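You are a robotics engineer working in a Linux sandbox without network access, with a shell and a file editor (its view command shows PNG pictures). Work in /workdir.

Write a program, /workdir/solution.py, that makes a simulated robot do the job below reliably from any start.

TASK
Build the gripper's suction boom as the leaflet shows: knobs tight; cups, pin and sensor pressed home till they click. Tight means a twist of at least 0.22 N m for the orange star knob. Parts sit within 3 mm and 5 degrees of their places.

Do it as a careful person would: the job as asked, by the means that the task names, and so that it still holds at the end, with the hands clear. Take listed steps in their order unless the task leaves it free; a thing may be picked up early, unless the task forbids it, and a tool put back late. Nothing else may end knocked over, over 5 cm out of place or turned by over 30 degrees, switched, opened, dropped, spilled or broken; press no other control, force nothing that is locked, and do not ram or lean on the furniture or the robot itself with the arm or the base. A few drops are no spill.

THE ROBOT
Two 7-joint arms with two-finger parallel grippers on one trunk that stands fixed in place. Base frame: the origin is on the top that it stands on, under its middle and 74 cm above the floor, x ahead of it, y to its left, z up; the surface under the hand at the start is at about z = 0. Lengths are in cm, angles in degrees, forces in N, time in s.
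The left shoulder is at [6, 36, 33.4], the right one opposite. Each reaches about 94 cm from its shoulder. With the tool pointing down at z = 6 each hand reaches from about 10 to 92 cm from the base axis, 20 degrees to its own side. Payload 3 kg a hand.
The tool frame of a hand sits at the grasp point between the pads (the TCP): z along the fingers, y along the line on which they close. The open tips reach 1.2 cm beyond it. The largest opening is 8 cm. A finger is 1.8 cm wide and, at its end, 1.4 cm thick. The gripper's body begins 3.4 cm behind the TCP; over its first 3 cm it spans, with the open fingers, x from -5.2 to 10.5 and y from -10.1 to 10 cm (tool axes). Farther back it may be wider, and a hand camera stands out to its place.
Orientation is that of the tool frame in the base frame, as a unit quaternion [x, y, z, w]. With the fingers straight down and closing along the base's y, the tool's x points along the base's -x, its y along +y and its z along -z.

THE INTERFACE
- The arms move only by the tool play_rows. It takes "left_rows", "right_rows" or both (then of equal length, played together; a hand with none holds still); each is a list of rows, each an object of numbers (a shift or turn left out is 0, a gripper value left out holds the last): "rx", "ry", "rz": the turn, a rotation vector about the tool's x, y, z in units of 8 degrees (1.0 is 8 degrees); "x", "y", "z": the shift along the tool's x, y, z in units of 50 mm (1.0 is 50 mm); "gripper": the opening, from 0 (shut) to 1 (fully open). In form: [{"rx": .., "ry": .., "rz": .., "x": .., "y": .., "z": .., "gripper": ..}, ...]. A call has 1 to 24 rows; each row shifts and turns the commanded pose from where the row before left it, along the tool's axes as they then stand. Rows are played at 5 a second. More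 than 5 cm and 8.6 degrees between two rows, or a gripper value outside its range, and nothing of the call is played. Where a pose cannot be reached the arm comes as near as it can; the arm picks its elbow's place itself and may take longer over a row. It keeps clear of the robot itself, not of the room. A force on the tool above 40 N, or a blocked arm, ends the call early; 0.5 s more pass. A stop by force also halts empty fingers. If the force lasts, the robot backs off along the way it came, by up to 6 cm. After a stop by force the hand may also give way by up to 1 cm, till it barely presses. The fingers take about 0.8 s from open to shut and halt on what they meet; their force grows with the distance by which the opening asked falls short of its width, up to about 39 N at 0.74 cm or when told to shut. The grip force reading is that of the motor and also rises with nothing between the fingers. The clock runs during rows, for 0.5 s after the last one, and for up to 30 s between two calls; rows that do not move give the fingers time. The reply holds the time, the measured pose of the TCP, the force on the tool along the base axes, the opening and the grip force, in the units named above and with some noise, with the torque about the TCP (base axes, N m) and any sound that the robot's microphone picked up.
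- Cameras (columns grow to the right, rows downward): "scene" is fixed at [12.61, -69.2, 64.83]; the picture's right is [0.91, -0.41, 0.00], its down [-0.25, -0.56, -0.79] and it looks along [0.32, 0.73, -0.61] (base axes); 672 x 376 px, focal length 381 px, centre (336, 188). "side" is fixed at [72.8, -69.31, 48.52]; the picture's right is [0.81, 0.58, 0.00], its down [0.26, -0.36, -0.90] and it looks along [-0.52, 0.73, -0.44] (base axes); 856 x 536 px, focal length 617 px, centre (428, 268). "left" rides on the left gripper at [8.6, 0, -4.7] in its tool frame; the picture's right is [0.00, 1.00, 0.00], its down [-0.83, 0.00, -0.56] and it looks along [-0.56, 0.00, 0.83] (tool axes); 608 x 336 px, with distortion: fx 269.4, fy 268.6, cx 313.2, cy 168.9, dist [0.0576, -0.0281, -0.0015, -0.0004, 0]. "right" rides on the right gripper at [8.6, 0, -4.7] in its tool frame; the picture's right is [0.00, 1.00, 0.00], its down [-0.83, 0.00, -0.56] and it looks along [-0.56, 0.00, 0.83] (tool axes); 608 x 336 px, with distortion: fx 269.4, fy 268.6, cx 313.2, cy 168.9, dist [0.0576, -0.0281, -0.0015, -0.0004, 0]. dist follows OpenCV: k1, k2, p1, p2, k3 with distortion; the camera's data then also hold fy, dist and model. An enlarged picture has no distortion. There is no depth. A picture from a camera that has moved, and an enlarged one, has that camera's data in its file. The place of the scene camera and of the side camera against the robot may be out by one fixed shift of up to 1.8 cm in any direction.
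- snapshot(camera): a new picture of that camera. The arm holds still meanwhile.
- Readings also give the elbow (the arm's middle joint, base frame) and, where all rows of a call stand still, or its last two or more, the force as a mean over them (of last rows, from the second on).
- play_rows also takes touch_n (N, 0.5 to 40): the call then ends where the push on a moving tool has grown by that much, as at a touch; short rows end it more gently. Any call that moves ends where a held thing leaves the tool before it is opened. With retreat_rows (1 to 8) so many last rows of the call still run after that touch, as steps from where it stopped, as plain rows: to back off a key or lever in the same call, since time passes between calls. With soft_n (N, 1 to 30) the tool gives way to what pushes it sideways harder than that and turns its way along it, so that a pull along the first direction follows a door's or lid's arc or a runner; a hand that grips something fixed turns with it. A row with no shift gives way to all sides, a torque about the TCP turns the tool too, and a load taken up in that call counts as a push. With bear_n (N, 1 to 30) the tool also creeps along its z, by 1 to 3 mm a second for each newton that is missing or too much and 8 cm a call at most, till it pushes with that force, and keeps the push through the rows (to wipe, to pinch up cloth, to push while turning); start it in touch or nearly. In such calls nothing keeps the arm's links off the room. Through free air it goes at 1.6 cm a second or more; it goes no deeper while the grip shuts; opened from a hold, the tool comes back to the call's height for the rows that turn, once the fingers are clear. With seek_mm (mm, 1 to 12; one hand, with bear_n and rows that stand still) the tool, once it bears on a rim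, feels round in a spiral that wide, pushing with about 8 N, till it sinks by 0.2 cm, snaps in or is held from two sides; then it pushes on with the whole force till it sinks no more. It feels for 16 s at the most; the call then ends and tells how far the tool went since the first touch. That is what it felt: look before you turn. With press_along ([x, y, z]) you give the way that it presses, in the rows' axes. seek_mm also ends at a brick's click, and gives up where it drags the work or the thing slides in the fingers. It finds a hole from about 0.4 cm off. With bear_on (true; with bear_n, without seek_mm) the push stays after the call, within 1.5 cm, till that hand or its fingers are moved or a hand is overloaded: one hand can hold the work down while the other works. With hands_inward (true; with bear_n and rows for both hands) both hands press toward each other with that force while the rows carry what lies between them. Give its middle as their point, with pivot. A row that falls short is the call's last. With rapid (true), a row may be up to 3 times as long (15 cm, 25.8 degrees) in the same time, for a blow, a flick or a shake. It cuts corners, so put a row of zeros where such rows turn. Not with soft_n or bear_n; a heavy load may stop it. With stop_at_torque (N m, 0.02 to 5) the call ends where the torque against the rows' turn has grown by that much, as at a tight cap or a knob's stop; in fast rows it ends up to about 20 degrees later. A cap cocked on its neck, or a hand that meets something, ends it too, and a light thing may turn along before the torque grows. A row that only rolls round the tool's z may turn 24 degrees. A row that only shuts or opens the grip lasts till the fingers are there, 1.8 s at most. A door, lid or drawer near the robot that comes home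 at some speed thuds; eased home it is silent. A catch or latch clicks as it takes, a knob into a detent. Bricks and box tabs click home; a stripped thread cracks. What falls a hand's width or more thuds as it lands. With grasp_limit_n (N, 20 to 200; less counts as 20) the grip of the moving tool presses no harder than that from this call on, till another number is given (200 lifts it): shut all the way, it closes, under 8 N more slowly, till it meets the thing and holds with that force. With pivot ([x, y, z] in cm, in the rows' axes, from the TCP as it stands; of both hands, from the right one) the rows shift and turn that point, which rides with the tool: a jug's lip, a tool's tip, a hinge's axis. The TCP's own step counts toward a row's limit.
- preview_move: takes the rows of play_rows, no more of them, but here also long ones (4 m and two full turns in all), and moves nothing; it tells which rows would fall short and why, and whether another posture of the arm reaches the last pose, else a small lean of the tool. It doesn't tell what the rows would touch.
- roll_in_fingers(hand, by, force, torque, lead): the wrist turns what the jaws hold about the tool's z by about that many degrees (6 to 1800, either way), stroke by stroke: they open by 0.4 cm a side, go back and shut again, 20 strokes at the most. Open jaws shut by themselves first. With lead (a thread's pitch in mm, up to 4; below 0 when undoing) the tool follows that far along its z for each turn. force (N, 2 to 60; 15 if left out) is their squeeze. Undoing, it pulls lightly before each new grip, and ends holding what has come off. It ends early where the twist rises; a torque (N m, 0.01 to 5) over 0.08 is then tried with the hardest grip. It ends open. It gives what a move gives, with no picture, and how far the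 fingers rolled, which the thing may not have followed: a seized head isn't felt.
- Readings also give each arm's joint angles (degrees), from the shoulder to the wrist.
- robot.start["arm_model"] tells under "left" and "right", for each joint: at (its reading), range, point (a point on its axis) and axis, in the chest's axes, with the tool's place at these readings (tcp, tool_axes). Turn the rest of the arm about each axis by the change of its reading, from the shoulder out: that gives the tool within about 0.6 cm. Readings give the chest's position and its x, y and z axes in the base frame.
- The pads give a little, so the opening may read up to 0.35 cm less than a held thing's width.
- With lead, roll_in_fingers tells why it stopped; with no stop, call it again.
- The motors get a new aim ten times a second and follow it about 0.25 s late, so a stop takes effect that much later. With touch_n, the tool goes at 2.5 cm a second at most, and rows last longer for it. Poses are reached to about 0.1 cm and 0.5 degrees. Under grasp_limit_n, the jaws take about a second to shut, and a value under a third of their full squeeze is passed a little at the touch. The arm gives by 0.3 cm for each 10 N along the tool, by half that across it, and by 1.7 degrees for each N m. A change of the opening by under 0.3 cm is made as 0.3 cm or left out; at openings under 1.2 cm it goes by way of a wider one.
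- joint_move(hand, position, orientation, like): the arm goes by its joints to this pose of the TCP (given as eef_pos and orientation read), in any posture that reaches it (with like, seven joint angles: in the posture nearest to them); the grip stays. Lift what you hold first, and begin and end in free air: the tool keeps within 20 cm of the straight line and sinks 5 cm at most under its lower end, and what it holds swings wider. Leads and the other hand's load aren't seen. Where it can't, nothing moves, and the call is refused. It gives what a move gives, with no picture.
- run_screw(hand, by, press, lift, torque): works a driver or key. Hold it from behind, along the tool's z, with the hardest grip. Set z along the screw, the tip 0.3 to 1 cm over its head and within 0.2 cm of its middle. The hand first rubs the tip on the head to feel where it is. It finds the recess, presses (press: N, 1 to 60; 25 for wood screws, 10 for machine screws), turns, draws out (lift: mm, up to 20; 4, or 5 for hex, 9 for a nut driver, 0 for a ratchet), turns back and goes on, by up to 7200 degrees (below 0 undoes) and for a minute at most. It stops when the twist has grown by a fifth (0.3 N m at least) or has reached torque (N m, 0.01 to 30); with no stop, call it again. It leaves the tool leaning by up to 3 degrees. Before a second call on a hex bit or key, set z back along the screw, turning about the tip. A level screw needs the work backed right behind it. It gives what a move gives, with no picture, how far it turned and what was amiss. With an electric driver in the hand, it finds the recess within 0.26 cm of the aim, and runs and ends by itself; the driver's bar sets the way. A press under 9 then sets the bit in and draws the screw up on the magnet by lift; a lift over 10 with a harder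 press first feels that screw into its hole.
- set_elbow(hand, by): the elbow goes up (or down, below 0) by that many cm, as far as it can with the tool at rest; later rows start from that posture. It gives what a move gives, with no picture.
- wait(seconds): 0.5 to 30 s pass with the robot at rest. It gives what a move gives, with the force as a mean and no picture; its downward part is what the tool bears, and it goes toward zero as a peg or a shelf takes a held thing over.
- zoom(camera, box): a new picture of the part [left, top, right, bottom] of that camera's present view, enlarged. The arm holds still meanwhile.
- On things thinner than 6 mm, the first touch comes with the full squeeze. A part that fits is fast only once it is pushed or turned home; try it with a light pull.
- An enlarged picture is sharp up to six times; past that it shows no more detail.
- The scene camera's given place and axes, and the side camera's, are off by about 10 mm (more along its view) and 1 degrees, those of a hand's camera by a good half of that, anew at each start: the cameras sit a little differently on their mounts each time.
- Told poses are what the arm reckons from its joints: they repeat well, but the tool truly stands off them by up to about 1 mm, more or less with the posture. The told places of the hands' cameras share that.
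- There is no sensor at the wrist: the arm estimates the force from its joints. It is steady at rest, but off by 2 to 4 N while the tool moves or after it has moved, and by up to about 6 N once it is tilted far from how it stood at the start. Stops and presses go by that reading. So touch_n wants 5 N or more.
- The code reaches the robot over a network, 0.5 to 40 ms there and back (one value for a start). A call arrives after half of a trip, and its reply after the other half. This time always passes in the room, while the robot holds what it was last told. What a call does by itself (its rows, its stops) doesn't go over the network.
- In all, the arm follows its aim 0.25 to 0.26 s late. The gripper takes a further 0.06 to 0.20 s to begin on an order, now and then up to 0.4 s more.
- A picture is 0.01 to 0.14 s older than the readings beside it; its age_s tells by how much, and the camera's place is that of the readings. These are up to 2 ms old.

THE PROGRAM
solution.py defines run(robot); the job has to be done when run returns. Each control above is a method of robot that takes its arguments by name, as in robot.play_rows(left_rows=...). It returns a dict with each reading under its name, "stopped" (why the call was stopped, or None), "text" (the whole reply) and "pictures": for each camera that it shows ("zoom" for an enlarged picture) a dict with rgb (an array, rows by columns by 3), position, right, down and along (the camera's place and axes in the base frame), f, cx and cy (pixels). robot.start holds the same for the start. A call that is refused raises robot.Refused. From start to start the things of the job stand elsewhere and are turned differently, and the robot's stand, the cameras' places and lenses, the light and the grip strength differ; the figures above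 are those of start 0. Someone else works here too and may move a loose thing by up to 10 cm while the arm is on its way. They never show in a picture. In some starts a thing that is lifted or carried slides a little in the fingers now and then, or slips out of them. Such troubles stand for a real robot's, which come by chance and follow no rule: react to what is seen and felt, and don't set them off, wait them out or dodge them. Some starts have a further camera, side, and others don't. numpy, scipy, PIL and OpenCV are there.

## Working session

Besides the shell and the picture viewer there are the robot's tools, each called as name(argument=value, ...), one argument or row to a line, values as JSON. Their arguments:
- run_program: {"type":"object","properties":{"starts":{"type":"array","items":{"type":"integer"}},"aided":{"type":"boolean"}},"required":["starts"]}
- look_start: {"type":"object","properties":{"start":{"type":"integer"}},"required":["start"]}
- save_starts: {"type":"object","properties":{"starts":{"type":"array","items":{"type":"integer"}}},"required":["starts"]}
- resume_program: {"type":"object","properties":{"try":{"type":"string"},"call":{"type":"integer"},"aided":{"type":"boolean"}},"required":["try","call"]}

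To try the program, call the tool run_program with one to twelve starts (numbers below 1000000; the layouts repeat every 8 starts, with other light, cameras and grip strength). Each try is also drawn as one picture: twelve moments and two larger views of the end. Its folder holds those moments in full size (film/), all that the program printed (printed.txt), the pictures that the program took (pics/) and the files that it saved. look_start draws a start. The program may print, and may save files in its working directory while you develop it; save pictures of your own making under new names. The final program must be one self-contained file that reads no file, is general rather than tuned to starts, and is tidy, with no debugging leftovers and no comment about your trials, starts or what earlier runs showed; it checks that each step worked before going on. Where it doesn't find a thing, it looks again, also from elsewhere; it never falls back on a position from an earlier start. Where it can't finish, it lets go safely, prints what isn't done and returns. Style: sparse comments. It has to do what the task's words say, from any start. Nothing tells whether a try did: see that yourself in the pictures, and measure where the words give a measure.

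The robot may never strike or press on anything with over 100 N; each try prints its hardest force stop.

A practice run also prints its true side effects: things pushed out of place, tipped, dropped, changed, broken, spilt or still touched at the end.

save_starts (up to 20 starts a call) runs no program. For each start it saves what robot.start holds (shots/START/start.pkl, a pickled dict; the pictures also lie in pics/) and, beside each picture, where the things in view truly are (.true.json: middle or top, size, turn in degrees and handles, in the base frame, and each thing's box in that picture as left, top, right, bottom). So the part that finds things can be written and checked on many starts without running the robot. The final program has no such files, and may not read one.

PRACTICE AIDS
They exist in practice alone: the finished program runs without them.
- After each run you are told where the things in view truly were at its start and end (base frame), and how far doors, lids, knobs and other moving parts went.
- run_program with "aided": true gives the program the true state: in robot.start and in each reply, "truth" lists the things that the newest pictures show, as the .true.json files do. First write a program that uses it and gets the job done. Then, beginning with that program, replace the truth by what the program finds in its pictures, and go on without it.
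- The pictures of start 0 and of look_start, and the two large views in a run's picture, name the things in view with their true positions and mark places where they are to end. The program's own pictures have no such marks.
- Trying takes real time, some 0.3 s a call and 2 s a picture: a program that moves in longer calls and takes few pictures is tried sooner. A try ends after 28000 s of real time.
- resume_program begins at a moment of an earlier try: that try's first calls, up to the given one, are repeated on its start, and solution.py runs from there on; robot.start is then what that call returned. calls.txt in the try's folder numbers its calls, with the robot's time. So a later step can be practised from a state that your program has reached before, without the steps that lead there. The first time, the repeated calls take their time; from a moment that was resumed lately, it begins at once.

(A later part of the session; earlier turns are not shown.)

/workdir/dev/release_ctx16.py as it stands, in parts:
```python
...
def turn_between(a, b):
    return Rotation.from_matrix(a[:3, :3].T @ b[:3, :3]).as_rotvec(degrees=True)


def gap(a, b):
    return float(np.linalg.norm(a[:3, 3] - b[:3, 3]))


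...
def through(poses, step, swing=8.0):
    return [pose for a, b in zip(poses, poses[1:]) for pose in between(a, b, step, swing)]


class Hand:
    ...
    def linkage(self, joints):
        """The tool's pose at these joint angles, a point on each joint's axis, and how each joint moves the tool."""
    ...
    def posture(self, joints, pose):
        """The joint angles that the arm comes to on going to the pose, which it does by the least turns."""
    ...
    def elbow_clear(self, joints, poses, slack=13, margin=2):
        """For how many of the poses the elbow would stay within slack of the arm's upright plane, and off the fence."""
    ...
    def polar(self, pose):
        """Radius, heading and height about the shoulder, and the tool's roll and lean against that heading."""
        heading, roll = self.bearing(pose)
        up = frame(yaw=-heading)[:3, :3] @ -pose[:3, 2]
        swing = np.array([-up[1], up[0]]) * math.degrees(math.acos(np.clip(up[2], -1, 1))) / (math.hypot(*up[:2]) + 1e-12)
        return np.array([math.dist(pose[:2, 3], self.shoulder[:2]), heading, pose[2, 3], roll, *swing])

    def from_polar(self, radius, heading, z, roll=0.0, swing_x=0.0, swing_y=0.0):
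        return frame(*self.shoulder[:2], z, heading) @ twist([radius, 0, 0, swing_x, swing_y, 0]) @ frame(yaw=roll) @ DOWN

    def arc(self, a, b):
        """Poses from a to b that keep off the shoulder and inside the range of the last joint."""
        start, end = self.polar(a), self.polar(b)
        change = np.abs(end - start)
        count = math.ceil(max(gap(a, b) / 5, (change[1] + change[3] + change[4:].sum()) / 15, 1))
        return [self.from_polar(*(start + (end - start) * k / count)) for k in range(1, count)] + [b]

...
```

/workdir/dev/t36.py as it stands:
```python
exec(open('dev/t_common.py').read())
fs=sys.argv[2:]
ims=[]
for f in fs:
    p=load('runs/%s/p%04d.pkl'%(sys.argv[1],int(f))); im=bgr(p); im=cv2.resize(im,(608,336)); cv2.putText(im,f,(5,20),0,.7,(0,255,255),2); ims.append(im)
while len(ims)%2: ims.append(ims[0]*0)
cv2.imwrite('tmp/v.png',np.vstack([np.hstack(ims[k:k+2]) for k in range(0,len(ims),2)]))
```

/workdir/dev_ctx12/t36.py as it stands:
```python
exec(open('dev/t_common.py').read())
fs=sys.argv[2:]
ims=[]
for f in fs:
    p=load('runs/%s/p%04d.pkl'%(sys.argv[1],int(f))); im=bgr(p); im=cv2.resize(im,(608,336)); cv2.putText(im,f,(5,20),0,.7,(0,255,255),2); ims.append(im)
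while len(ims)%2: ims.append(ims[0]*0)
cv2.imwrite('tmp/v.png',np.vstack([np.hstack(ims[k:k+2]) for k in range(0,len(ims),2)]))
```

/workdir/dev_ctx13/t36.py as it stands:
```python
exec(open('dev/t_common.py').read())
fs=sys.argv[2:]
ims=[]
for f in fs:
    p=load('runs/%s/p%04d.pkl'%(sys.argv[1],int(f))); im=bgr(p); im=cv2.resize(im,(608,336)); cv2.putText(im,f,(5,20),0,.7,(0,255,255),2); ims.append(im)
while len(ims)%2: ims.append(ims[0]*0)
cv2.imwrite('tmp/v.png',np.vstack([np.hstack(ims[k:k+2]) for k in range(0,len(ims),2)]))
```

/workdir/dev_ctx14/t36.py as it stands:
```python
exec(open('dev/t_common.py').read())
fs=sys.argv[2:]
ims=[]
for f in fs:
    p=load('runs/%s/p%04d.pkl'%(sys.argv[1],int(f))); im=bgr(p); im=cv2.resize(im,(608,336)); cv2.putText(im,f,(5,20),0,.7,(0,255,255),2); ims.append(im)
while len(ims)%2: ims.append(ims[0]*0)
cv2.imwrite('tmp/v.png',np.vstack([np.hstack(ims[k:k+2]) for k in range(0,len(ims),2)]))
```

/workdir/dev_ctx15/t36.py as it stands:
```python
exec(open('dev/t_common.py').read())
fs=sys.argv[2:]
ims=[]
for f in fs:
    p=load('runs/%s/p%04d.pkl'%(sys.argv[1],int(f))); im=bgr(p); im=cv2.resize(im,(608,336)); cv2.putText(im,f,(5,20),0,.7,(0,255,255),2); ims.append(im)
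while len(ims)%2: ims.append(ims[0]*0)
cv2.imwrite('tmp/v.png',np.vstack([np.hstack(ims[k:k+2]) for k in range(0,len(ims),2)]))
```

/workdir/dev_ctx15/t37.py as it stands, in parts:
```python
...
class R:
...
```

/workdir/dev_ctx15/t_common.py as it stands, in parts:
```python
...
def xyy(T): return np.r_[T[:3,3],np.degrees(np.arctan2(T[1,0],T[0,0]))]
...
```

```bash
cd /workdir && awk '$1>=285' runs/057_start117/log.txt | grep -v "PIC\|JM\|  preview" | cut -c1-230 | head -50; echo ...; awk '$1>=285' runs/057_start117/log.txt | grep "  preview" | cut -d' ' -f3- | cut -c1-190 | sed 's/[0-9.]\+/N/g' | sort | uniq -c | sort -rn | head -8
```

```text
327 406    l 24  [33.86, -26.8, 15.19] yaw -133 lean 23 F [0.3, -1.8, 1.1] Tz -0.2 op 2.6 0.0 E [23 19 55] sw 19 q3 28  
328 411    l 24  [27.09, -31.71, 13.89] yaw 90 lean 48 F [1.4, -1.5, 0.0] Tz -0.3 op 2.6 0.2 E [18 11 51] sw 4 q3 -8  
329 412    l 1  [27.13, -31.7, 13.89] yaw 90 lean 48 F [1.3, -1.4, -0.1] Tz -0.29 op 2.6 0.1 E [18 11 51] sw 4 q3 -8  
331 412 EXAMINE block [ 28.05 -38.55   0.    -6.26   0.  ] -> [ 27.99 -38.57   0.    -6.4    0.  ] [ 0.49  0.94 88.16]
332 412 PLAN block left stage 19.5 [  1.9    3.     0.3  135.     0.     0.     0.     3.48] drag 14 lean 14 14 [0. 0. 1.] [ 30.9  -37.86   0.    -6.4    0.  ]
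351 423 SWING 5 [  67.   43.   -7.  105.  -63.  -27. -136.] [  47.   43.   19.  113.  -36.  -19. -175.]
352 428    l 24  [31.12, -38.84, 10.85] yaw 130 lean 14 F [-0.4, -0.2, 0.5] Tz -0.15 op 0.2 0.0 E [24  9 41] sw 37 q3 37  
353 429    l 3  [28.94, -39.49, 10.57] yaw 129 lean 14 F [-1.5, -0.3, -0.1] Tz -0.08 op 0.2 0.2 E [23  9 41] sw 37 q3 37  
354 429 LAST [0.03 0.06] [ 0.54  0.72 93.38]
355 431    l 1  [28.94, -39.49, 10.56] yaw 129 lean 14 F [-1.5, -0.3, -0.2] Tz -0.07 op 0.2 0.0 E [23  9 41] sw 37 q3 37  
356 434    l 15 {'touch_n': 8} [28.94, -39.61, 4.82] yaw 129 lean 14 F [-1.3, -1.7, 1.9] Tz 0.04 op 0.2 0.0 E [23  8 37] sw 39 q3 35  
357 437    l 10 {'bear_n': 9, 'bear_on': True} [28.93, -39.64, 4.65] yaw 129 lean 14 F [-1.3, 1.6, 9.3] Tz -0.04 op 0.19 0.1 E [23  8 37] sw 39 q3 35  
358 442    l 21 {'bear_n': 9, 'bear_on': True} [31.65, -39.19, 4.64] yaw 128 lean 14 F [-5.9, -3.2, 11.3] Tz -0.19 op 0.11 0.0 E [23  8 36] sw 40 q3 35  
359 444    l 7  [31.76, -39.02, 9.85] yaw 129 lean 14 F [-2.7, -1.9, -1.2] Tz -0.24 op 0.2 0.1 E [23  9 40] sw 38 q3 37  
364 449 SWING 5 [  48.   67.   37.   58.  -24.   58. -156.] [  68.   61.    0.   59.   16.   57. -171.]
366 452    l 14  [29.74, -31.36, 13.87] yaw 90 lean 48 F [0.8, -1.5, 0.3] Tz -0.42 op 0.2 0.2 E [26 16 50] sw 26 q3 33  
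368 452 EXAMINE block [ 30.71 -38.22   0.    -6.35   0.  ] -> [ 30.73 -38.17   0.    -6.52   0.  ] [ 0.47  0.94 88.16]
376 470 SWING 8 [  36.   46.   33.  114.  -15.  -16. -202.] [  56.   44.    2.  102.  -69.  -24. -137.]
377 470 SWING 0 [  56.   44.    2.  102.  -70.  -24. -136.] [  56.   44.    2.  102.  -70.  -24. -136.]
378 478    l 24  [47.39, 8.37, 39.05] yaw -128 lean 23 F [1.1, -1.1, 0.3] Tz -0.15 op 0.2 0.2 E [12 50 62] sw 30 q3 129  
379 478    l 22  [47.29, 8.53, 39.17] yaw -127 lean 23 F [-1.8, -0.8, -0.6] Tz -0.21 op 0.2 0.1 E [12 50 62] sw 30 q3 129 stopped in row 2 (left hand): the arm was blocked (forearm on something outside) {'the left forearm leant on
380 483    l 23 {'touch_n': 12} [47.12, 3.41, 35.79] yaw -147 lean 26 F [-0.2, -1.8, 0.8] Tz -0.17 op 0.2 0.0 E [15 47 63] sw 29 q3 120  
380 483 TROUBLE the left hand was stopped: stopped in row 2 (left hand): the arm was blocked (forearm on something outside); the commanded pose is now the measured one
380 483 ELBOW GUARD
380 483 SWING 0 [-81.  30. 120. 139. -30.  35. -89.] [-81.  30. 120. 139. -30.  35. -89.]
381 483 SWING 0 [-81.  30. 120. 139. -30.  35. -89.] [-81.  30. 120. 139. -30.  35. -89.]
381 483 SWING 0 [-81.  30. 120. 139. -30.  35. -89.] [-81.  30. 120. 139. -30.  35. -89.]
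381 483 ELBOW GUARD
381 483 SWING 0 [-81.  30. 120. 139. -30.  35. -89.] [-81.  30. 120. 139. -30.  35. -89.]
382 483 SWING 0 [-81.  30. 120. 139. -30.  35. -89.] [-81.  30. 120. 139. -30.  35. -89.]
382 483 SWING 0 [-81.  30. 120. 139. -30.  35. -89.] [-81.  30. 120. 139. -30.  35. -89.]
382 483 ELBOW GUARD
382 483 SWING 0 [-81.  30. 120. 139. -30.  35. -89.] [-81.  30. 120. 139. -30.  35. -89.]
383 483 SWING 0 [-81.  30. 120. 139. -30.  35. -89.] [-81.  30. 120. 139. -30.  35. -89.]
383 483 SWING 0 [-81.  30. 120. 139. -30.  35. -89.] [-81.  30. 120. 139. -30.  35. -89.]
383 483 ELBOW GUARD
383 483 SWING 0 [-81.  30. 120. 139. -30.  35. -89.] [-81.  30. 120. 139. -30.  35. -89.]
384 483 SWING 0 [-81.  30. 120. 139. -30.  35. -89.] [-81.  30. 120. 139. -30.  35. -89.]
384 483 SWING 0 [-81.  30. 120. 139. -30.  35. -89.] [-81.  30. 120. 139. -30.  35. -89.]
384 483 TROUBLE no free way for the left hand
384 483 ELBOW GUARD
384 483 SWING 0 [-81.  30. 120. 139. -30.  35. -89.] [-81.  30. 120. 139. -30.  35. -89.]
385 483 SWING 0 [-81.  30. 120. 139. -30.  35. -89.] [-81.  30. 120. 139. -30.  35. -89.]
385 483 SWING 0 [-81.  30. 120. 139. -30.  35. -89.] [-81.  30. 120. 139. -30.  35. -89.]
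385 483 ELBOW GUARD
385 483 SWING 0 [-81.  30. 120. 139. -30.  35. -89.] [-81.  30. 120. 139. -30.  35. -89.]
386 483 SWING 0 [-81.  30. 120. 139. -30.  35. -89.] [-81.  30. 120. 139. -30.  35. -89.]
386 483 SWING 0 [-81.  30. 120. 139. -30.  35. -89.] [-81.  30. 120. 139. -30.  35. -89.]
386 483 ELBOW GUARD
386 483 SWING 0 [-81.  30. 120. 139. -30.  35. -89.] [-81.  30. 120. 139. -30.  35. -89.]
...
      1   preview left hand would fall short: row N (row N: the arm would meet the other arm; short by N cm and N degrees; no clear posture reaches the last pose from here; it does wit
```

```bash
cd /workdir && grep "^379 " runs/057_start117/log.txt | cut -c200-420; grep -n "leant\|blocked" runs/057_start107/log.txt | cut -c1-300; grep -c "preview\|JM" runs/057_start107/log.txt; awk '{print $4}' runs/057_start107/calls.txt | sort | uniq -c; cat > dev/t50.py <<'EOF'
__name__='x'
exec(open('dev/t37.py').read())
h=Hand(R(),'left'); h.elbow_limit=48
q=np.array([56,44,2,102,-70,-24,-136.])
h.aim=h.linkage(q)[0]; print(xyy(h.aim), h.polar(h.aim))
goal=h.from_polar(30,0,62)
for name,way in (('direct',[h.aim,goal]),):
    poses=through([h.aim,*[p for a,b in zip(way,way[1:]) for p in h.arc(a,b)]],4.0)
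    print(name,len(poses),h.elbow_clear(q,poses))
    j=q
    for k,p in enumerate(poses):
        j2=h.posture(j,p); t,pts,e=h.linkage(j2)
        if k<30 or k%4==0: print(k,p[:3,3].round(1),j2.round(),np.abs(j2-j).max().round(),round(gap(t,p),2),np.linalg.norm(turn_between(t,p)).round(1),pts[3].round(),np.linalg.svd(e)[1][-1].round(3))
        j=j2
EOF
python dev/t50.py
```

```text
de) {'the left forearm leant on something, up to 23 N': ''}
120
    119 joint_move
   1036 play_rows
   1956 preview_move
    304 zoom
[ 29.941 -31.107  14.033 -90.151] [  71.259  -70.369   14.033 -199.703  -16.036  -45.184]
direct 46 (44, 46)
0 [ 31.4 -29.6  15.1] [  52.   41.    5.  104.  -74.  -22. -129.] 7.0 0.0 0.0 [22. 14. 52.] 0.043
1 [ 32.8 -28.1  16.1] [  46.   40.    9.  105.  -81.  -19. -120.] 10.0 0.0 0.0 [23. 16. 53.] 0.026
2 [ 34.1 -26.5  17.2] [  42.   38.   12.  103.  -95.  -17. -102.] 18.0 0.03 0.0 [24. 17. 53.] 0.02
3 [ 35.4 -24.9  18.2] [  48.   36.    4.  102. -101.  -21.  -87.] 14.0 0.0 0.0 [22. 17. 54.] 0.039
4 [ 36.6 -23.3  19.2] [  51.   33.   -2.  102. -105.  -23.  -77.] 10.0 0.0 0.0 [22. 17. 55.] 0.05
5 [ 37.7 -21.7  20.3] [  54.   32.   -7.  102. -108.  -26.  -68.] 10.0 0.0 0.0 [21. 18. 56.] 0.061
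6 [ 38.8 -20.1  21.3] [  57.   30.  -12.  103. -111.  -27.  -59.] 9.0 0.0 0.0 [20. 18. 57.] 0.07
7 [ 39.8 -18.4  22.4] [  59.   29.  -16.  103. -114.  -29.  -50.] 9.0 0.0 0.0 [19. 18. 57.] 0.08
8 [ 40.7 -16.7  23.4] [  61.   27.  -20.  103. -116.  -31.  -42.] 8.0 0.0 0.0 [19. 19. 58.] 0.089
9 [ 41.7 -15.1  24.5] [  63.   26.  -24.  103. -119.  -33.  -34.] 8.0 0.0 0.0 [18. 19. 59.] 0.099
10 [ 42.4 -13.4  25.5] [  61.   24.  -23.  103. -125.  -33.  -24.] 10.0 0.0 0.0 [18. 20. 59.] 0.107
11 [ 43.2 -11.7  26.5] [  56.   22.  -17.  102. -134.  -33.  -12.] 12.0 0.0 0.0 [19. 22. 60.] 0.115
12 [ 43.9 -10.   27.6] [  48.   20.   -8.  101. -144.  -33.    1.] 13.0 0.0 0.0 [19. 23. 60.] 0.122
13 [44.5 -8.3 28.6] [  33.   19.    9.  100. -158.  -33.   18.] 18.0 0.02 0.0 [20. 25. 61.] 0.125
14 [45.1 -6.6 29.7] [  26.   17.   17.  102. -164.  -33.   28.] 10.0 0.72 0.2 [20. 27. 61.] 0.123
15 [45.6 -4.9 30.7] [  24.   15.   17.  105. -164.  -33.   32.] 5.0 1.81 0.5 [20. 27. 62.] 0.121
16 [46.  -3.2 31.8] [  22.   13.   18.  107. -164.  -33.   37.] 5.0 2.85 0.8 [19. 28. 62.] 0.12
17 [46.4 -1.5 32.8] [  20.   11.   18.  109. -164.  -33.   41.] 5.0 4.0 1.2 [18. 29. 63.] 0.118
18 [46.7  0.2 33.8] [  18.    9.   18.  112. -164.  -33.   46.] 5.0 5.12 1.5 [17. 30. 63.] 0.117
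19 [47.   1.9 34.9] [  16.    8.   19.  114. -164.  -33.   50.] 4.0 6.33 1.8 [17. 30. 64.] 0.116
20 [47.1  3.6 35.9] [  15.    6.   19.  116. -164.  -33.   55.] 5.0 7.51 2.1 [16. 31. 64.] 0.115
21 [47.3  5.2 37. ] [  13.    5.   19.  118. -164.  -33.   59.] 4.0 8.78 2.4 [16. 31. 64.] 0.114
22 [47.4  6.8 38. ] [  11.    3.   19.  120. -164.  -33.   64.] 5.0 10.02 2.7 [15. 31. 64.] 0.114
23 [47.4  8.4 39.1] [  10.    2.   19.  122. -164.  -33.   68.] 4.0 11.33 3.0 [14. 32. 65.] 0.114
24 [47.3 10.  40.1] [   9.    1.   18.  124. -164.  -33.   73.] 4.0 12.61 3.3 [14. 32. 65.] 0.116
25 [47.3 11.6 41.1] [   6.   -0.   20.  125. -164.  -33.   77.] 4.0 13.96 3.6 [13. 32. 65.] 0.114
26 [47.1 13.1 42.2] [  -1.   -1.   26.  127. -164.  -33.   81.] 7.0 15.28 3.8 [13. 33. 65.] 0.107
27 [46.9 14.7 43.2] [  -2.   -2.   25.  129. -164.  -33.   86.] 4.0 16.66 4.1 [12. 33. 65.] 0.109
28 [46.6 16.2 44.3] [  -3.   -3.   25.  130. -164.  -33.   90.] 4.0 18.01 4.4 [12. 33. 65.] 0.11
29 [46.4 17.6 45.3] [  -5.   -4.   25.  132. -164.  -33.   95.] 4.0 19.42 4.6 [11. 33. 65.] 0.112
32 [45.2 21.8 48.4] [ -10.   -7.   26.  136. -164.  -33.  107.] 4.0 23.63 5.3 [10. 33. 66.] 0.114
36 [43.  26.9 52.6] [ -18.   -9.   22.  142. -164.  -33.  119.] 4.0 29.55 6.0 [10. 34. 66.] 0.127
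40 [40.2 31.4 56.8] [ -33.  -12.   16.  150. -164.  -33.  119.] 3.0 37.0 6.5 [ 8. 35. 66.] 0.149
44 [36.9 35.2 61. ] [ 115.   13. -164.  163. -164.  -33.  119.] 153.0 48.63 9.5 [ 8. 36. 66.] 0.159
```

```bash
cd /workdir && grep -n "TROUBLE\|PLAN\|SWEEP\|NO ROUTE\|LOOSEN\|ENTER" runs/057_start107/log.txt | cut -d: -f2- | cut -c1-170 | awk '{k=$3" "$4" "$5; if (k!=p) print; p=k}' | head -70; grep "  preview" runs/057_start107/log.txt | cut -d' ' -f3- | cut -c1-150 | sed 's/[0-9.]\+/N/g' | sort | uniq -c | sort -rn | head -6;  grep "  preview" runs/057_start107/log.txt | awk '{print int($2/100)*100}' | uniq -c | tr '\n' ' '
```

```text
116 28 NO ROUTE d0116.pkl
208 28 NO ROUTE d0208.pkl
300 28 NO ROUTE d0300.pkl
389 28 NO ROUTE d0389.pkl
482 28 NO ROUTE d0482.pkl
574 28 NO ROUTE d0574.pkl
574 28 LOOSEN [ 40.3 -12.6  -3.7 128.5  18.9  92.2  33. ] [ 38.63 -20.87   0.58 126.76   1.89  98.41  36.45]
669 39 NO ROUTE d0669.pkl
762 39 NO ROUTE d0762.pkl
883 73 NO ROUTE d0883.pkl
883 73 LOOSEN [ 16.8 -18.3  24.7 133.7  36.5  84.3  48.4] [ 11.11 -16.3   15.31 117.31  21.67  77.64  48.69]
967 78 NO ROUTE d0967.pkl
967 78 LOOSEN [ 10.8 -16.1  15.5 117.   21.7  78.   48.8] [  2.9   -9.12   4.77 117.6    6.96  73.84  45.4 ]
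1060 81 NO ROUTE d1060.pkl
1151 81 NO ROUTE d1151.pkl
1243 81 NO ROUTE d1243.pkl
1333 81 NO ROUTE d1333.pkl
1424 81 NO ROUTE d1424.pkl
1517 81 NO ROUTE d1517.pkl
1609 81 NO ROUTE d1609.pkl
1690 210 PLAN knob left stage 4.83 [  0.     2.3    3.32 320.   -24.     0.     0.     1.33] carry 0 lean 24 24 [0. 0. 1.] [45.98 46.99  0.   10.    0.  ]
1716 241 PLAN arm left mount 0.61 [  5.    5.    1.2   0.  -12.    0.    0.    0. ] mount 0 lean 12 12 [0. 0. 1.] [30.01 29.49  5.2  -0.02  0.  ]
1840 411 TROUBLE the left hand was stopped: stopped in row 6 (left hand): the held thing left the tool; the commanded pose is now the measured one
1852 424 ENTER arm [44.64 53.97  1.8 ] None False
1858 435 ENTER spring [47.68 60.4   1.61] None False
1863 449 TROUBLE the arm is not where it was
1871 461 ENTER arm [44.64 53.96  1.8 ] None False
1876 480 TROUBLE the arm is not where it was
1884 491 ENTER arm [44.64 53.96  1.8 ] None False
1889 510 TROUBLE the arm is not where it was
1897 521 ENTER arm [44.62 53.97  1.8 ] None False
1902 540 TROUBLE the arm is not where it was
1910 551 ENTER arm [44.63 53.97  1.8 ] None False
1916 570 PLAN arm left stage 9.3 [0.   0.   1.19 0.   0.   0.   0.   0.55] carry [  5.01   0.     4.4   82.32 -82.32  59.81] lean 18 63 [0. 0. 1.] [ 20.38  60.99   0.28 -
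1925 591 TROUBLE the arm was not gripped
1939 607 ENTER arm [44.63 53.95  1.8 ] None False
1944 625 TROUBLE the arm is not where it was
1952 636 ENTER arm [44.64 53.96  1.8 ] None False
1957 656 TROUBLE the arm is not where it was
1965 667 ENTER arm [44.63 53.97  1.8 ] None False
1970 685 TROUBLE the arm is not where it was
1978 696 ENTER arm [44.64 53.96  1.8 ] None False
1983 715 TROUBLE the arm is not where it was
1991 726 ENTER arm [44.64 53.96  1.8 ] None False
1996 744 TROUBLE the arm is not where it was
2004 756 ENTER arm [44.63 53.97  1.8 ] None False
2009 774 TROUBLE the arm is not where it was
2017 785 ENTER arm [44.64 53.95  1.8 ] None False
2023 803 PLAN arm left stage 10.34 [0.   0.   1.19 0.   0.   0.   0.   1.54] carry [  5.01   0.45   5.3   76.58 -76.58  64.26] lean 10 66 [0. 0. 1.] [ 20.58  60.99   0.44
2032 824 TROUBLE the arm was not gripped
2345 1307 ENTER arm [40.67 53.77  1.8 ] None False
2351 1327 PLAN arm left stage 7.78 [0.   0.   1.19 0.   0.   0.   0.   0.55] carry [  5.01   0.     4.4  -82.32 -82.32 -59.81] lean 18 63 [0. 0. 1.] [20.38 57.02  0.28 90
2394 1389 ENTER arm [19.75 59.02  2.36] None False
2414 1416 PLAN arm left mount 0.8 [  5.    5.    1.2   0.  -12.    0.    0.    0. ] mount 0 lean 12 12 [0. 0. 1.] [29.96 -3.55  5.2  -0.02  0.  ]
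2453 1469 PLAN block left mount 4.38 [  1.7    3.2    3.6  180.    12.    16.     0.     1.01] mount 0 lean 12 12 [0. 0. 1.] [29.99 18.52  5.2  -0.02  0.  ]
2490 1531 PLAN knob right mount 1.97 [  0.     2.3    2.97   0.     0.     0.   120.     0.4 ] mount 0 lean 0 0 [0. 0. 1.] [  30.06   29.63    8.2  -120.13    0.  ]
2607 1768 PLAN knob left mount 2.65 [  0.     2.3    2.97 300.   -12.     0.   120.     1.6 ] mount 0 lean 12 12 [0. 0. 1.] [29.97 18.46  8.2  74.91  0.  ]
3061 2551 PLAN spring left mount 0.43 [  0.     2.4    1.95 315.   -12.     0.     0.     0.  ] mount 0 lean 12 12 [0. 0. 1.] [35.06 29.53  8.2  -0.33  0.  ]
3173 2720 PLAN cup right mount 0.62 [ 0.   2.5  4.1 60.  12.   0.   0.   0. ] mount 0 lean 12 12 [0. 0. 1.] [35.07 29.6  11.6  14.72  0.  ]
3220 2789 PLAN cup left mount 0.04 [  0.    2.5   4.1 270.    0.    0.    0.    0. ] mount 0 lean 0 0 [0. 0. 1.] [ 24.99   7.51  11.6  -15.33   0.  ]
3262 2845 PLAN cup right mount 0.17 [  0.    2.5   4.1 135.    0.    0.    0.    0. ] mount 0 lean 0 0 [0. 0. 1.] [ 35.01  -3.51  11.6  -44.93   0.  ]
3350 2904 PLAN sensor left mount 0.45 [  0.    5.9   1.8 225.    0.    0.    0.    0. ] mount 0 lean 0 0 [0. 0. 1.] [34.98 18.48  7.1  74.83  0.  ]
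3386 2957 PLAN pin right mount 1.64 [  0.    7.2   1.4  45.  -35.    0.    0.    0. ] mount 0 lean 35 35 [0. 0. 1.] [ 25.05  18.54   7.1  -30.09   0.  ]
      1   preview right hand would fall short: row N (row N: the arm would meet the other arm; short by N cm and N degrees; no clear posture reaches the l
      1 0 
```

View /workdir/runs/056_start107/film.png

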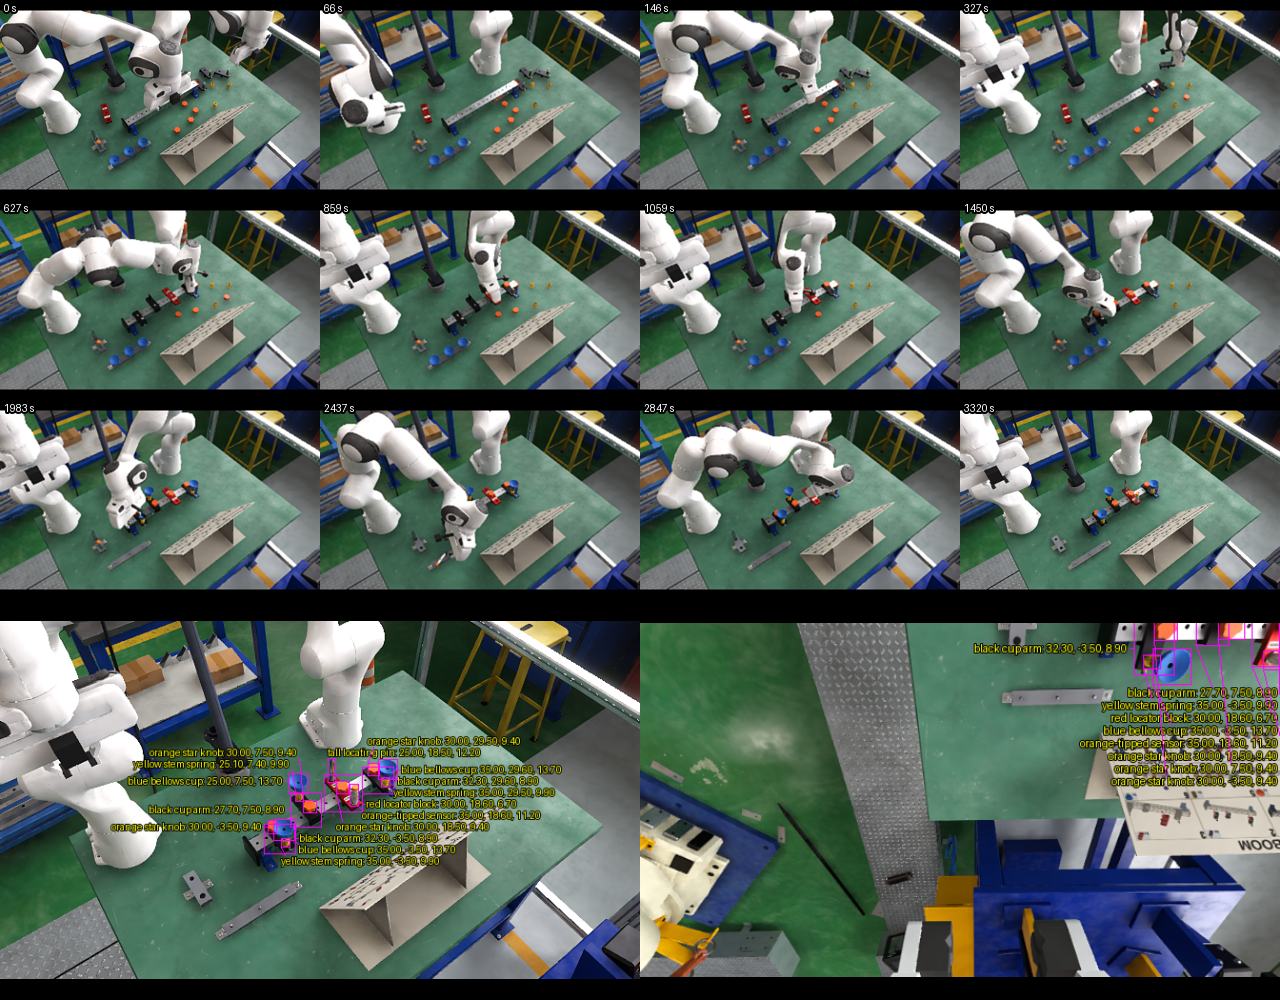

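```bash
cd /workdir && awk '$1<=1680' runs/057_start107/log.txt | grep -v "PIC\|JM" | cut -c1-200 | head -52 | tail -46; python dev/t37.py runs/057_start107/d0116.pkl 2>&1 | head -4 | cut -c1-250; grep "  preview" runs/057_start107/log.txt | cut -c1-300
```

```text
18 22    r 14  [32.34, -42.01, 35.34] yaw -0 lean 34 F [-0.5, 2.2, 2.4] Tz 0.26 op 8.0 0.1 E [ -2 -43  64] sw -14 q3 -25  
21 23    r 6  [40.71, -41.93, 35.6] yaw 0 lean 25 F [-0.6, 2.2, 1.6] Tz 0.1 op 8.0 0.1 E [  3 -41  66] sw -10 q3 -26  
24 27    r 14  [39.6, -7.97, 35.34] yaw 0 lean 20 F [1.5, 0.6, 0.7] Tz -0.02 op 8.0 0.1 E [  8 -35  66] sw -1 q3 -4  
27 28    r 5  [32.31, -7.95, 35.37] yaw -0 lean 34 F [0.7, 1.5, 2.6] Tz 0.06 op 8.0 0.0 E [  7 -36  66] sw -1 q3 -4  
28 28 boom [45.77 74.6   0.   89.51  0.  ] (0.09186039593548564, 0.63793356972033, 493.36) [np.float32(0.17099783), np.float32(0.97787076)]
28 28 leaflet [50.69 16.74  0.3   1.24 30.  ] (0.40098563586390984, 0.9143612799654466, 248.04000000000002) 0.7917612917851742
116 28 NO ROUTE d0116.pkl
208 28 NO ROUTE d0208.pkl
299 28   preview right hand would fall short: row 8 (row 8: the arm would meet the other arm; short by 2.2 cm and 2.0 degrees; no clear posture reaches the last pose from here; it does wi
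300 28 NO ROUTE d0300.pkl
389 28 NO ROUTE d0389.pkl
482 28 NO ROUTE d0482.pkl
574 28 NO ROUTE d0574.pkl
574 28 LOOSEN [ 40.3 -12.6  -3.7 128.5  18.9  92.2  33. ] [ 38.63 -20.87   0.58 126.76   1.89  98.41  36.45]
669 39 NO ROUTE d0669.pkl
762 39 NO ROUTE d0762.pkl
762 39 CAL right 0.0 [0. 0. 0.] [0. 0. 0.] [45.77 74.6   0.   89.51  0.  ]
764 44    r 16  [36.0, -36.03, 61.98] yaw 0 lean 0 F [-0.2, 1.6, -0.2] Tz -0.1 op 8.0 0.0 E [ -6 -45  63] sw -19 q3 -15  
766 48    l 14  [28.09, 32.52, 35.31] yaw -20 lean 34 F [0.2, -0.2, 3.5] Tz -0.14 op 8.0 0.0 E [-6 36 64] sw -5 q3 7  
769 49    l 6  [36.82, 34.37, 35.56] yaw -20 lean 25 F [-1.8, 0.0, 2.7] Tz -0.06 op 8.0 0.0 E [-1 36 65] sw -2 q3 4  
772 53    l 16  [35.88, 1.48, 35.39] yaw -20 lean 20 F [-2.3, 0.2, 2.2] Tz -0.11 op 8.0 0.1 E [ 9 31 66] sw -3 q3 26  
775 54    l 5  [28.08, -1.52, 35.36] yaw -20 lean 34 F [-1.6, 0.1, 1.3] Tz -0.09 op 8.0 0.1 E [10 30 65] sw -1 q3 29  
778 60    l 22  [35.97, 36.0, 61.99] yaw 0 lean 0 F [-0.4, 0.0, -0.1] Tz -0.17 op 8.0 0.0 E [-7 36 63] sw 0 q3 -0  
780 63    r 14  [28.04, -35.4, 35.34] yaw -20 lean 34 F [0.5, 1.3, 0.8] Tz -0.14 op 8.0 0.0 E [ -7 -44  62] sw -17 q3 -22  
784 66 SWING 3 [ 20. -42. -22. 149.   0. 101.  27.] [ -5. -38.  -1. 149.   7. 102.  14.]
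786 67    r 6  [36.84, -33.49, 35.59] yaw -20 lean 25 F [-1.1, 2.0, 0.7] Tz 0.05 op 8.0 0.1 E [ -2 -35  65] sw 1 q3 2  
789 71    r 17  [35.87, 1.51, 35.36] yaw -20 lean 20 F [0.8, 1.0, 0.9] Tz -0.12 op 8.0 0.2 E [  7 -32  66] sw 5 q3 29  
792 73    r 6  [28.07, -1.37, 35.33] yaw -20 lean 34 F [0.7, 1.0, 1.2] Tz 0.05 op 8.0 0.1 E [  2 -33  66] sw 8 q3 25  
793 73 boom [43.03 74.61  0.   89.54  0.  ] (0.10132444986390851, 0.6337156995389256, 618.8000000000001) [np.float32(0.34946582), np.float32(1.1307173)]
883 73 NO ROUTE d0883.pkl
883 73 LOOSEN [ 16.8 -18.3  24.7 133.7  36.5  84.3  48.4] [ 11.11 -16.3   15.31 117.31  21.67  77.64  48.69]
967 78 NO ROUTE d0967.pkl
967 78 LOOSEN [ 10.8 -16.1  15.5 117.   21.7  78.   48.8] [  2.9   -9.12   4.77 117.6    6.96  73.84  45.4 ]
1060 81 NO ROUTE d1060.pkl
1151 81 NO ROUTE d1151.pkl
1243 81 NO ROUTE d1243.pkl
1333 81 NO ROUTE d1333.pkl
1424 81 NO ROUTE d1424.pkl
1517 81 NO ROUTE d1517.pkl
1609 81 NO ROUTE d1609.pkl
1609 81 CAL right 0.0 [0. 0. 0.] [0. 0. 0.] [43.03 74.61  0.   89.54  0.  ]
1611 91    r 16  [36.03, -35.95, 61.97] yaw -0 lean 0 F [0.3, 2.6, -0.2] Tz 0.03 op 8.0 0.1 E [ -7 -38  63] sw -4 q3 -4  
1613 95    l 16  [36.11, 51.46, 35.36] yaw 20 lean 34 F [-0.9, 0.6, 1.2] Tz -0.08 op 8.0 0.1 E [ 5 38 66] sw 4 q3 -14  
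1616 97    l 6  [44.92, 49.56, 35.59] yaw 20 lean 25 F [-0.9, 0.3, 0.9] Tz -0.04 op 8.0 0.0 E [ 9 38 66] sw 2 q3 -12  
1619 100    l 16  [43.98, 14.45, 35.44] yaw 20 lean 20 F [0.5, 0.9, 1.7] Tz -0.22 op 8.0 0.1 E [ 7 34 66] sw -3 q3 11  
1622 102    l 6  [36.11, 17.44, 35.36] yaw 20 lean 34 F [-0.6, 0.1, 1.2] Tz -0.11 op 8.0 0.0 E [ 3 35 66] sw -3 q3 7  
runs/057_start107/d0116.pkl right None
start [ 32.31   -7.967  35.353 179.922] [ 38.438  46.806  35.353 -46.877  24.793  23.248] 0.1837542886417772 2.0 (38.411589835515, -13.799930467147245, 56.201329963211386) 60.56818972499097 45.41315957991116
goal [  47.223   78.713   28.341 -109.779] [121.886  70.232  28.341  -0.011   0.007  34.   ] inf 2.0 (48.67298650284345, 82.7397351402005, 50.422792890109605) 68.43920606193878 127.30737961899845
2 0.1837542886417772 2.0 61.34876466902449 46.44911606137755
299 28   preview right hand would fall short: row 8 (row 8: the arm would meet the other arm; short by 2.2 cm and 2.0 degrees; no clear posture reaches the last pose from here; it does wi
```

```bash
cd /workdir && awk '$1>=1841 && $1<=1877' runs/057_start107/log.txt | grep -v "JM\|SWING\|   [lr] " | cut -c1-200; python dev/t36.py 057_start107 1849 1852 1862 1863 2>&1 | tail -1; ls runs/057_start107/p18[4-7]*
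```

```text
1846 417 PIC p1846 left f 270
1846 417 GONE spring [40.55 54.63  0.    0.    0.  ]
1846 417 LEADS arm [(0.62, [44.6, 53.8, 1.8], 90), (0.54, [40.7, 53.7, 1.8], 90), (0.43, [39.8, 53.7, 1.8], 90)]
1849 421 PIC p1849 left f 433
1852 424 PIC p1852 left f 455
1852 424 RECOGNISE arm [44.64 53.97  1.8 ] [ 2.66 90.  ] [  0.23   0.52 135.2 ]
1852 424 ENTER arm [44.64 53.97  1.8 ] None False
1852 424 LEADS spring [(0.46, [47.9, 60.5, 1.0], 90), (0.35, [46.9, 60.1, 1.6], 0)]
1855 434 PIC p1855 left f 792
1858 435 PIC p1858 left f 807
1858 435 RECOGNISE spring [47.68 60.4   1.61] [49.1  0. ] [ 0.67  1.   33.75]
1858 435 ENTER spring [47.68 60.4   1.61] None False
1862 449 PIC p1862 left f 270
1863 449 PIC p1863 left f 807
1863 449 EXAMINE arm [42.55 56.23  1.8   2.66 90.  ] -> [42.52 56.22  1.8   3.44 90.  ] [ 0.16  0.64 61.36]
1863 449 SHIFTED [42.52 56.22  1.8   3.44 90.  ] [37.5  56.01  1.8   2.38 90.  ] [ 0.16  0.64 61.36] [ 0.16  0.92 51.48]
1863 449 TROUBLE the arm is not where it was
1868 458 PIC p1868 left f 435
1871 461 PIC p1871 left f 455
1871 461 RECOGNISE arm [44.64 53.96  1.8 ] [ 2.55 90.  ] [  0.22   0.52 134.68]
1871 461 ENTER arm [44.64 53.96  1.8 ] None False
1875 480 PIC p1875 left f 270
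1876 480 PIC p1876 left f 800
1876 480 EXAMINE arm [42.55 56.23  1.8   2.55 90.  ] -> [42.5  56.2   1.8   3.27 90.  ] [ 0.16  0.64 61.36]
1876 480 SHIFTED [42.5  56.2   1.8   3.27 90.  ] [37.5  56.    1.8   2.37 90.  ] [ 0.16  0.64 61.36] [ 0.15  0.92 51.74]
1876 480 TROUBLE the arm is not where it was
runs/057_start107/p1846.pkl
runs/057_start107/p1849.pkl
runs/057_start107/p1852.pkl
runs/057_start107/p1855.pkl
runs/057_start107/p1858.pkl
runs/057_start107/p1862.pkl
runs/057_start107/p1863.pkl
runs/057_start107/p1868.pkl
runs/057_start107/p1871.pkl
runs/057_start107/p1875.pkl
runs/057_start107/p1876.pkl
```

```bash
cd /workdir && cat dev/t36.py | head -20; grep -h " boom " runs/057_start107/log.txt runs/053_start*/log.txt runs/057_start117/log.txt | cut -c1-170; python dev/t36.py 057_start107 5 1849 1852 1863
```

```text
exec(open('dev/t_common.py').read())
fs=sys.argv[2:]
ims=[]
for f in fs:
    p=load('runs/%s/p%04d.pkl'%(sys.argv[1],int(f))); im=bgr(p); im=cv2.resize(im,(608,336)); cv2.putText(im,f,(5,20),0,.7,(0,255,255),2); ims.append(im)
while len(ims)%2: ims.append(ims[0]*0)
cv2.imwrite('tmp/v.png',np.vstack([np.hstack(ims[k:k+2]) for k in range(0,len(ims),2)]))
28 28 boom [45.77 74.6   0.   89.51  0.  ] (0.09186039593548564, 0.63793356972033, 493.36) [np.float32(0.17099783), np.float32(0.97787076)]
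793 73 boom [43.03 74.61  0.   89.54  0.  ] (0.10132444986390851, 0.6337156995389256, 618.8000000000001) [np.float32(0.34946582), np.float32(1.1307173)]
1637 115 boom [29.44 12.88  0.    0.11  0.  ] (0.3184446827893041, 0.7839548597187871, 1173.2) [np.float32(15.834714), np.float32(7.44033)]
28 28 boom [29.43  8.34  0.    0.33  0.  ] (0.20134958662279887, 0.7696557335518113, 1114.4) [np.float32(5.6005335), np.float32(1.5674884)]
28 30 boom [30.69 -7.45  0.    0.62  0.  ] (0.3004598037214075, 0.7962591088072704, 1232.5600000000002) [np.float32(8.140233), np.float32(2.069282)]
28 30 boom [30.67 -6.88  0.   -0.02  0.  ] (0.3268749970287329, 0.870067168010183, 1228.64) [np.float32(8.905944), np.float32(1.7274492)]
28 29 boom [29.59  2.69  0.    0.13  0.  ] (0.21414830739285698, 0.7251093578580784, 1212.96) [np.float32(6.5722394), np.float32(1.4279644)]
28 28 boom [29.79  2.39  0.   -0.59  0.  ] (0.3676175446102132, 0.8448210766802859, 1213.52) [np.float32(7.1701026), np.float32(2.918786)]
33 34 boom [25.35 17.88  0.    0.01  0.  ] (0.2821526661690629, 0.7683205417466549, 1141.8400000000001) [np.float32(7.0734463), np.float32(2.1088116)]
28 30 boom [30.07 -6.91  0.    0.05  0.  ] (0.4382332332716853, 0.8409473769575893, 1216.88) [np.float32(6.664537), np.float32(1.4060305)]
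28 28 boom [30.76  3.04  0.   -0.52  0.  ] (0.2677182346860876, 0.7442833929031463, 1228.64) [np.float32(6.7928386), np.float32(1.0957792)]
28 29 boom [29.93  3.26 -0.    0.84  0.  ] (0.32315556434940174, 0.8262146251017388, 1217.44) [np.float32(6.522123), np.float32(2.8699355)]
33 33 boom [24.79 18.02  0.   -0.55  0.  ] (0.29951811476871226, 0.7968989007918569, 1144.64) [np.float32(7.0105686), np.float32(1.5798447)]
28 30 boom [29.99  3.33  0.    0.21  0.  ] (0.34760898604022156, 0.8060533816892324, 1216.88) [np.float32(7.018794), np.float32(2.3307033)]
29 30 boom [30.02 13.36 -0.   -0.21  0.  ] (0.34712522648235056, 0.8100256266440936, 1151.92) [np.float32(6.443319), np.float32(2.6553893)]
28 30 boom [30.69 -6.8   0.   -0.25  0.  ] (0.3204081339798935, 0.7176277632053214, 1229.7600000000002) [np.float32(4.8630705), np.float32(2.3548608)]
```

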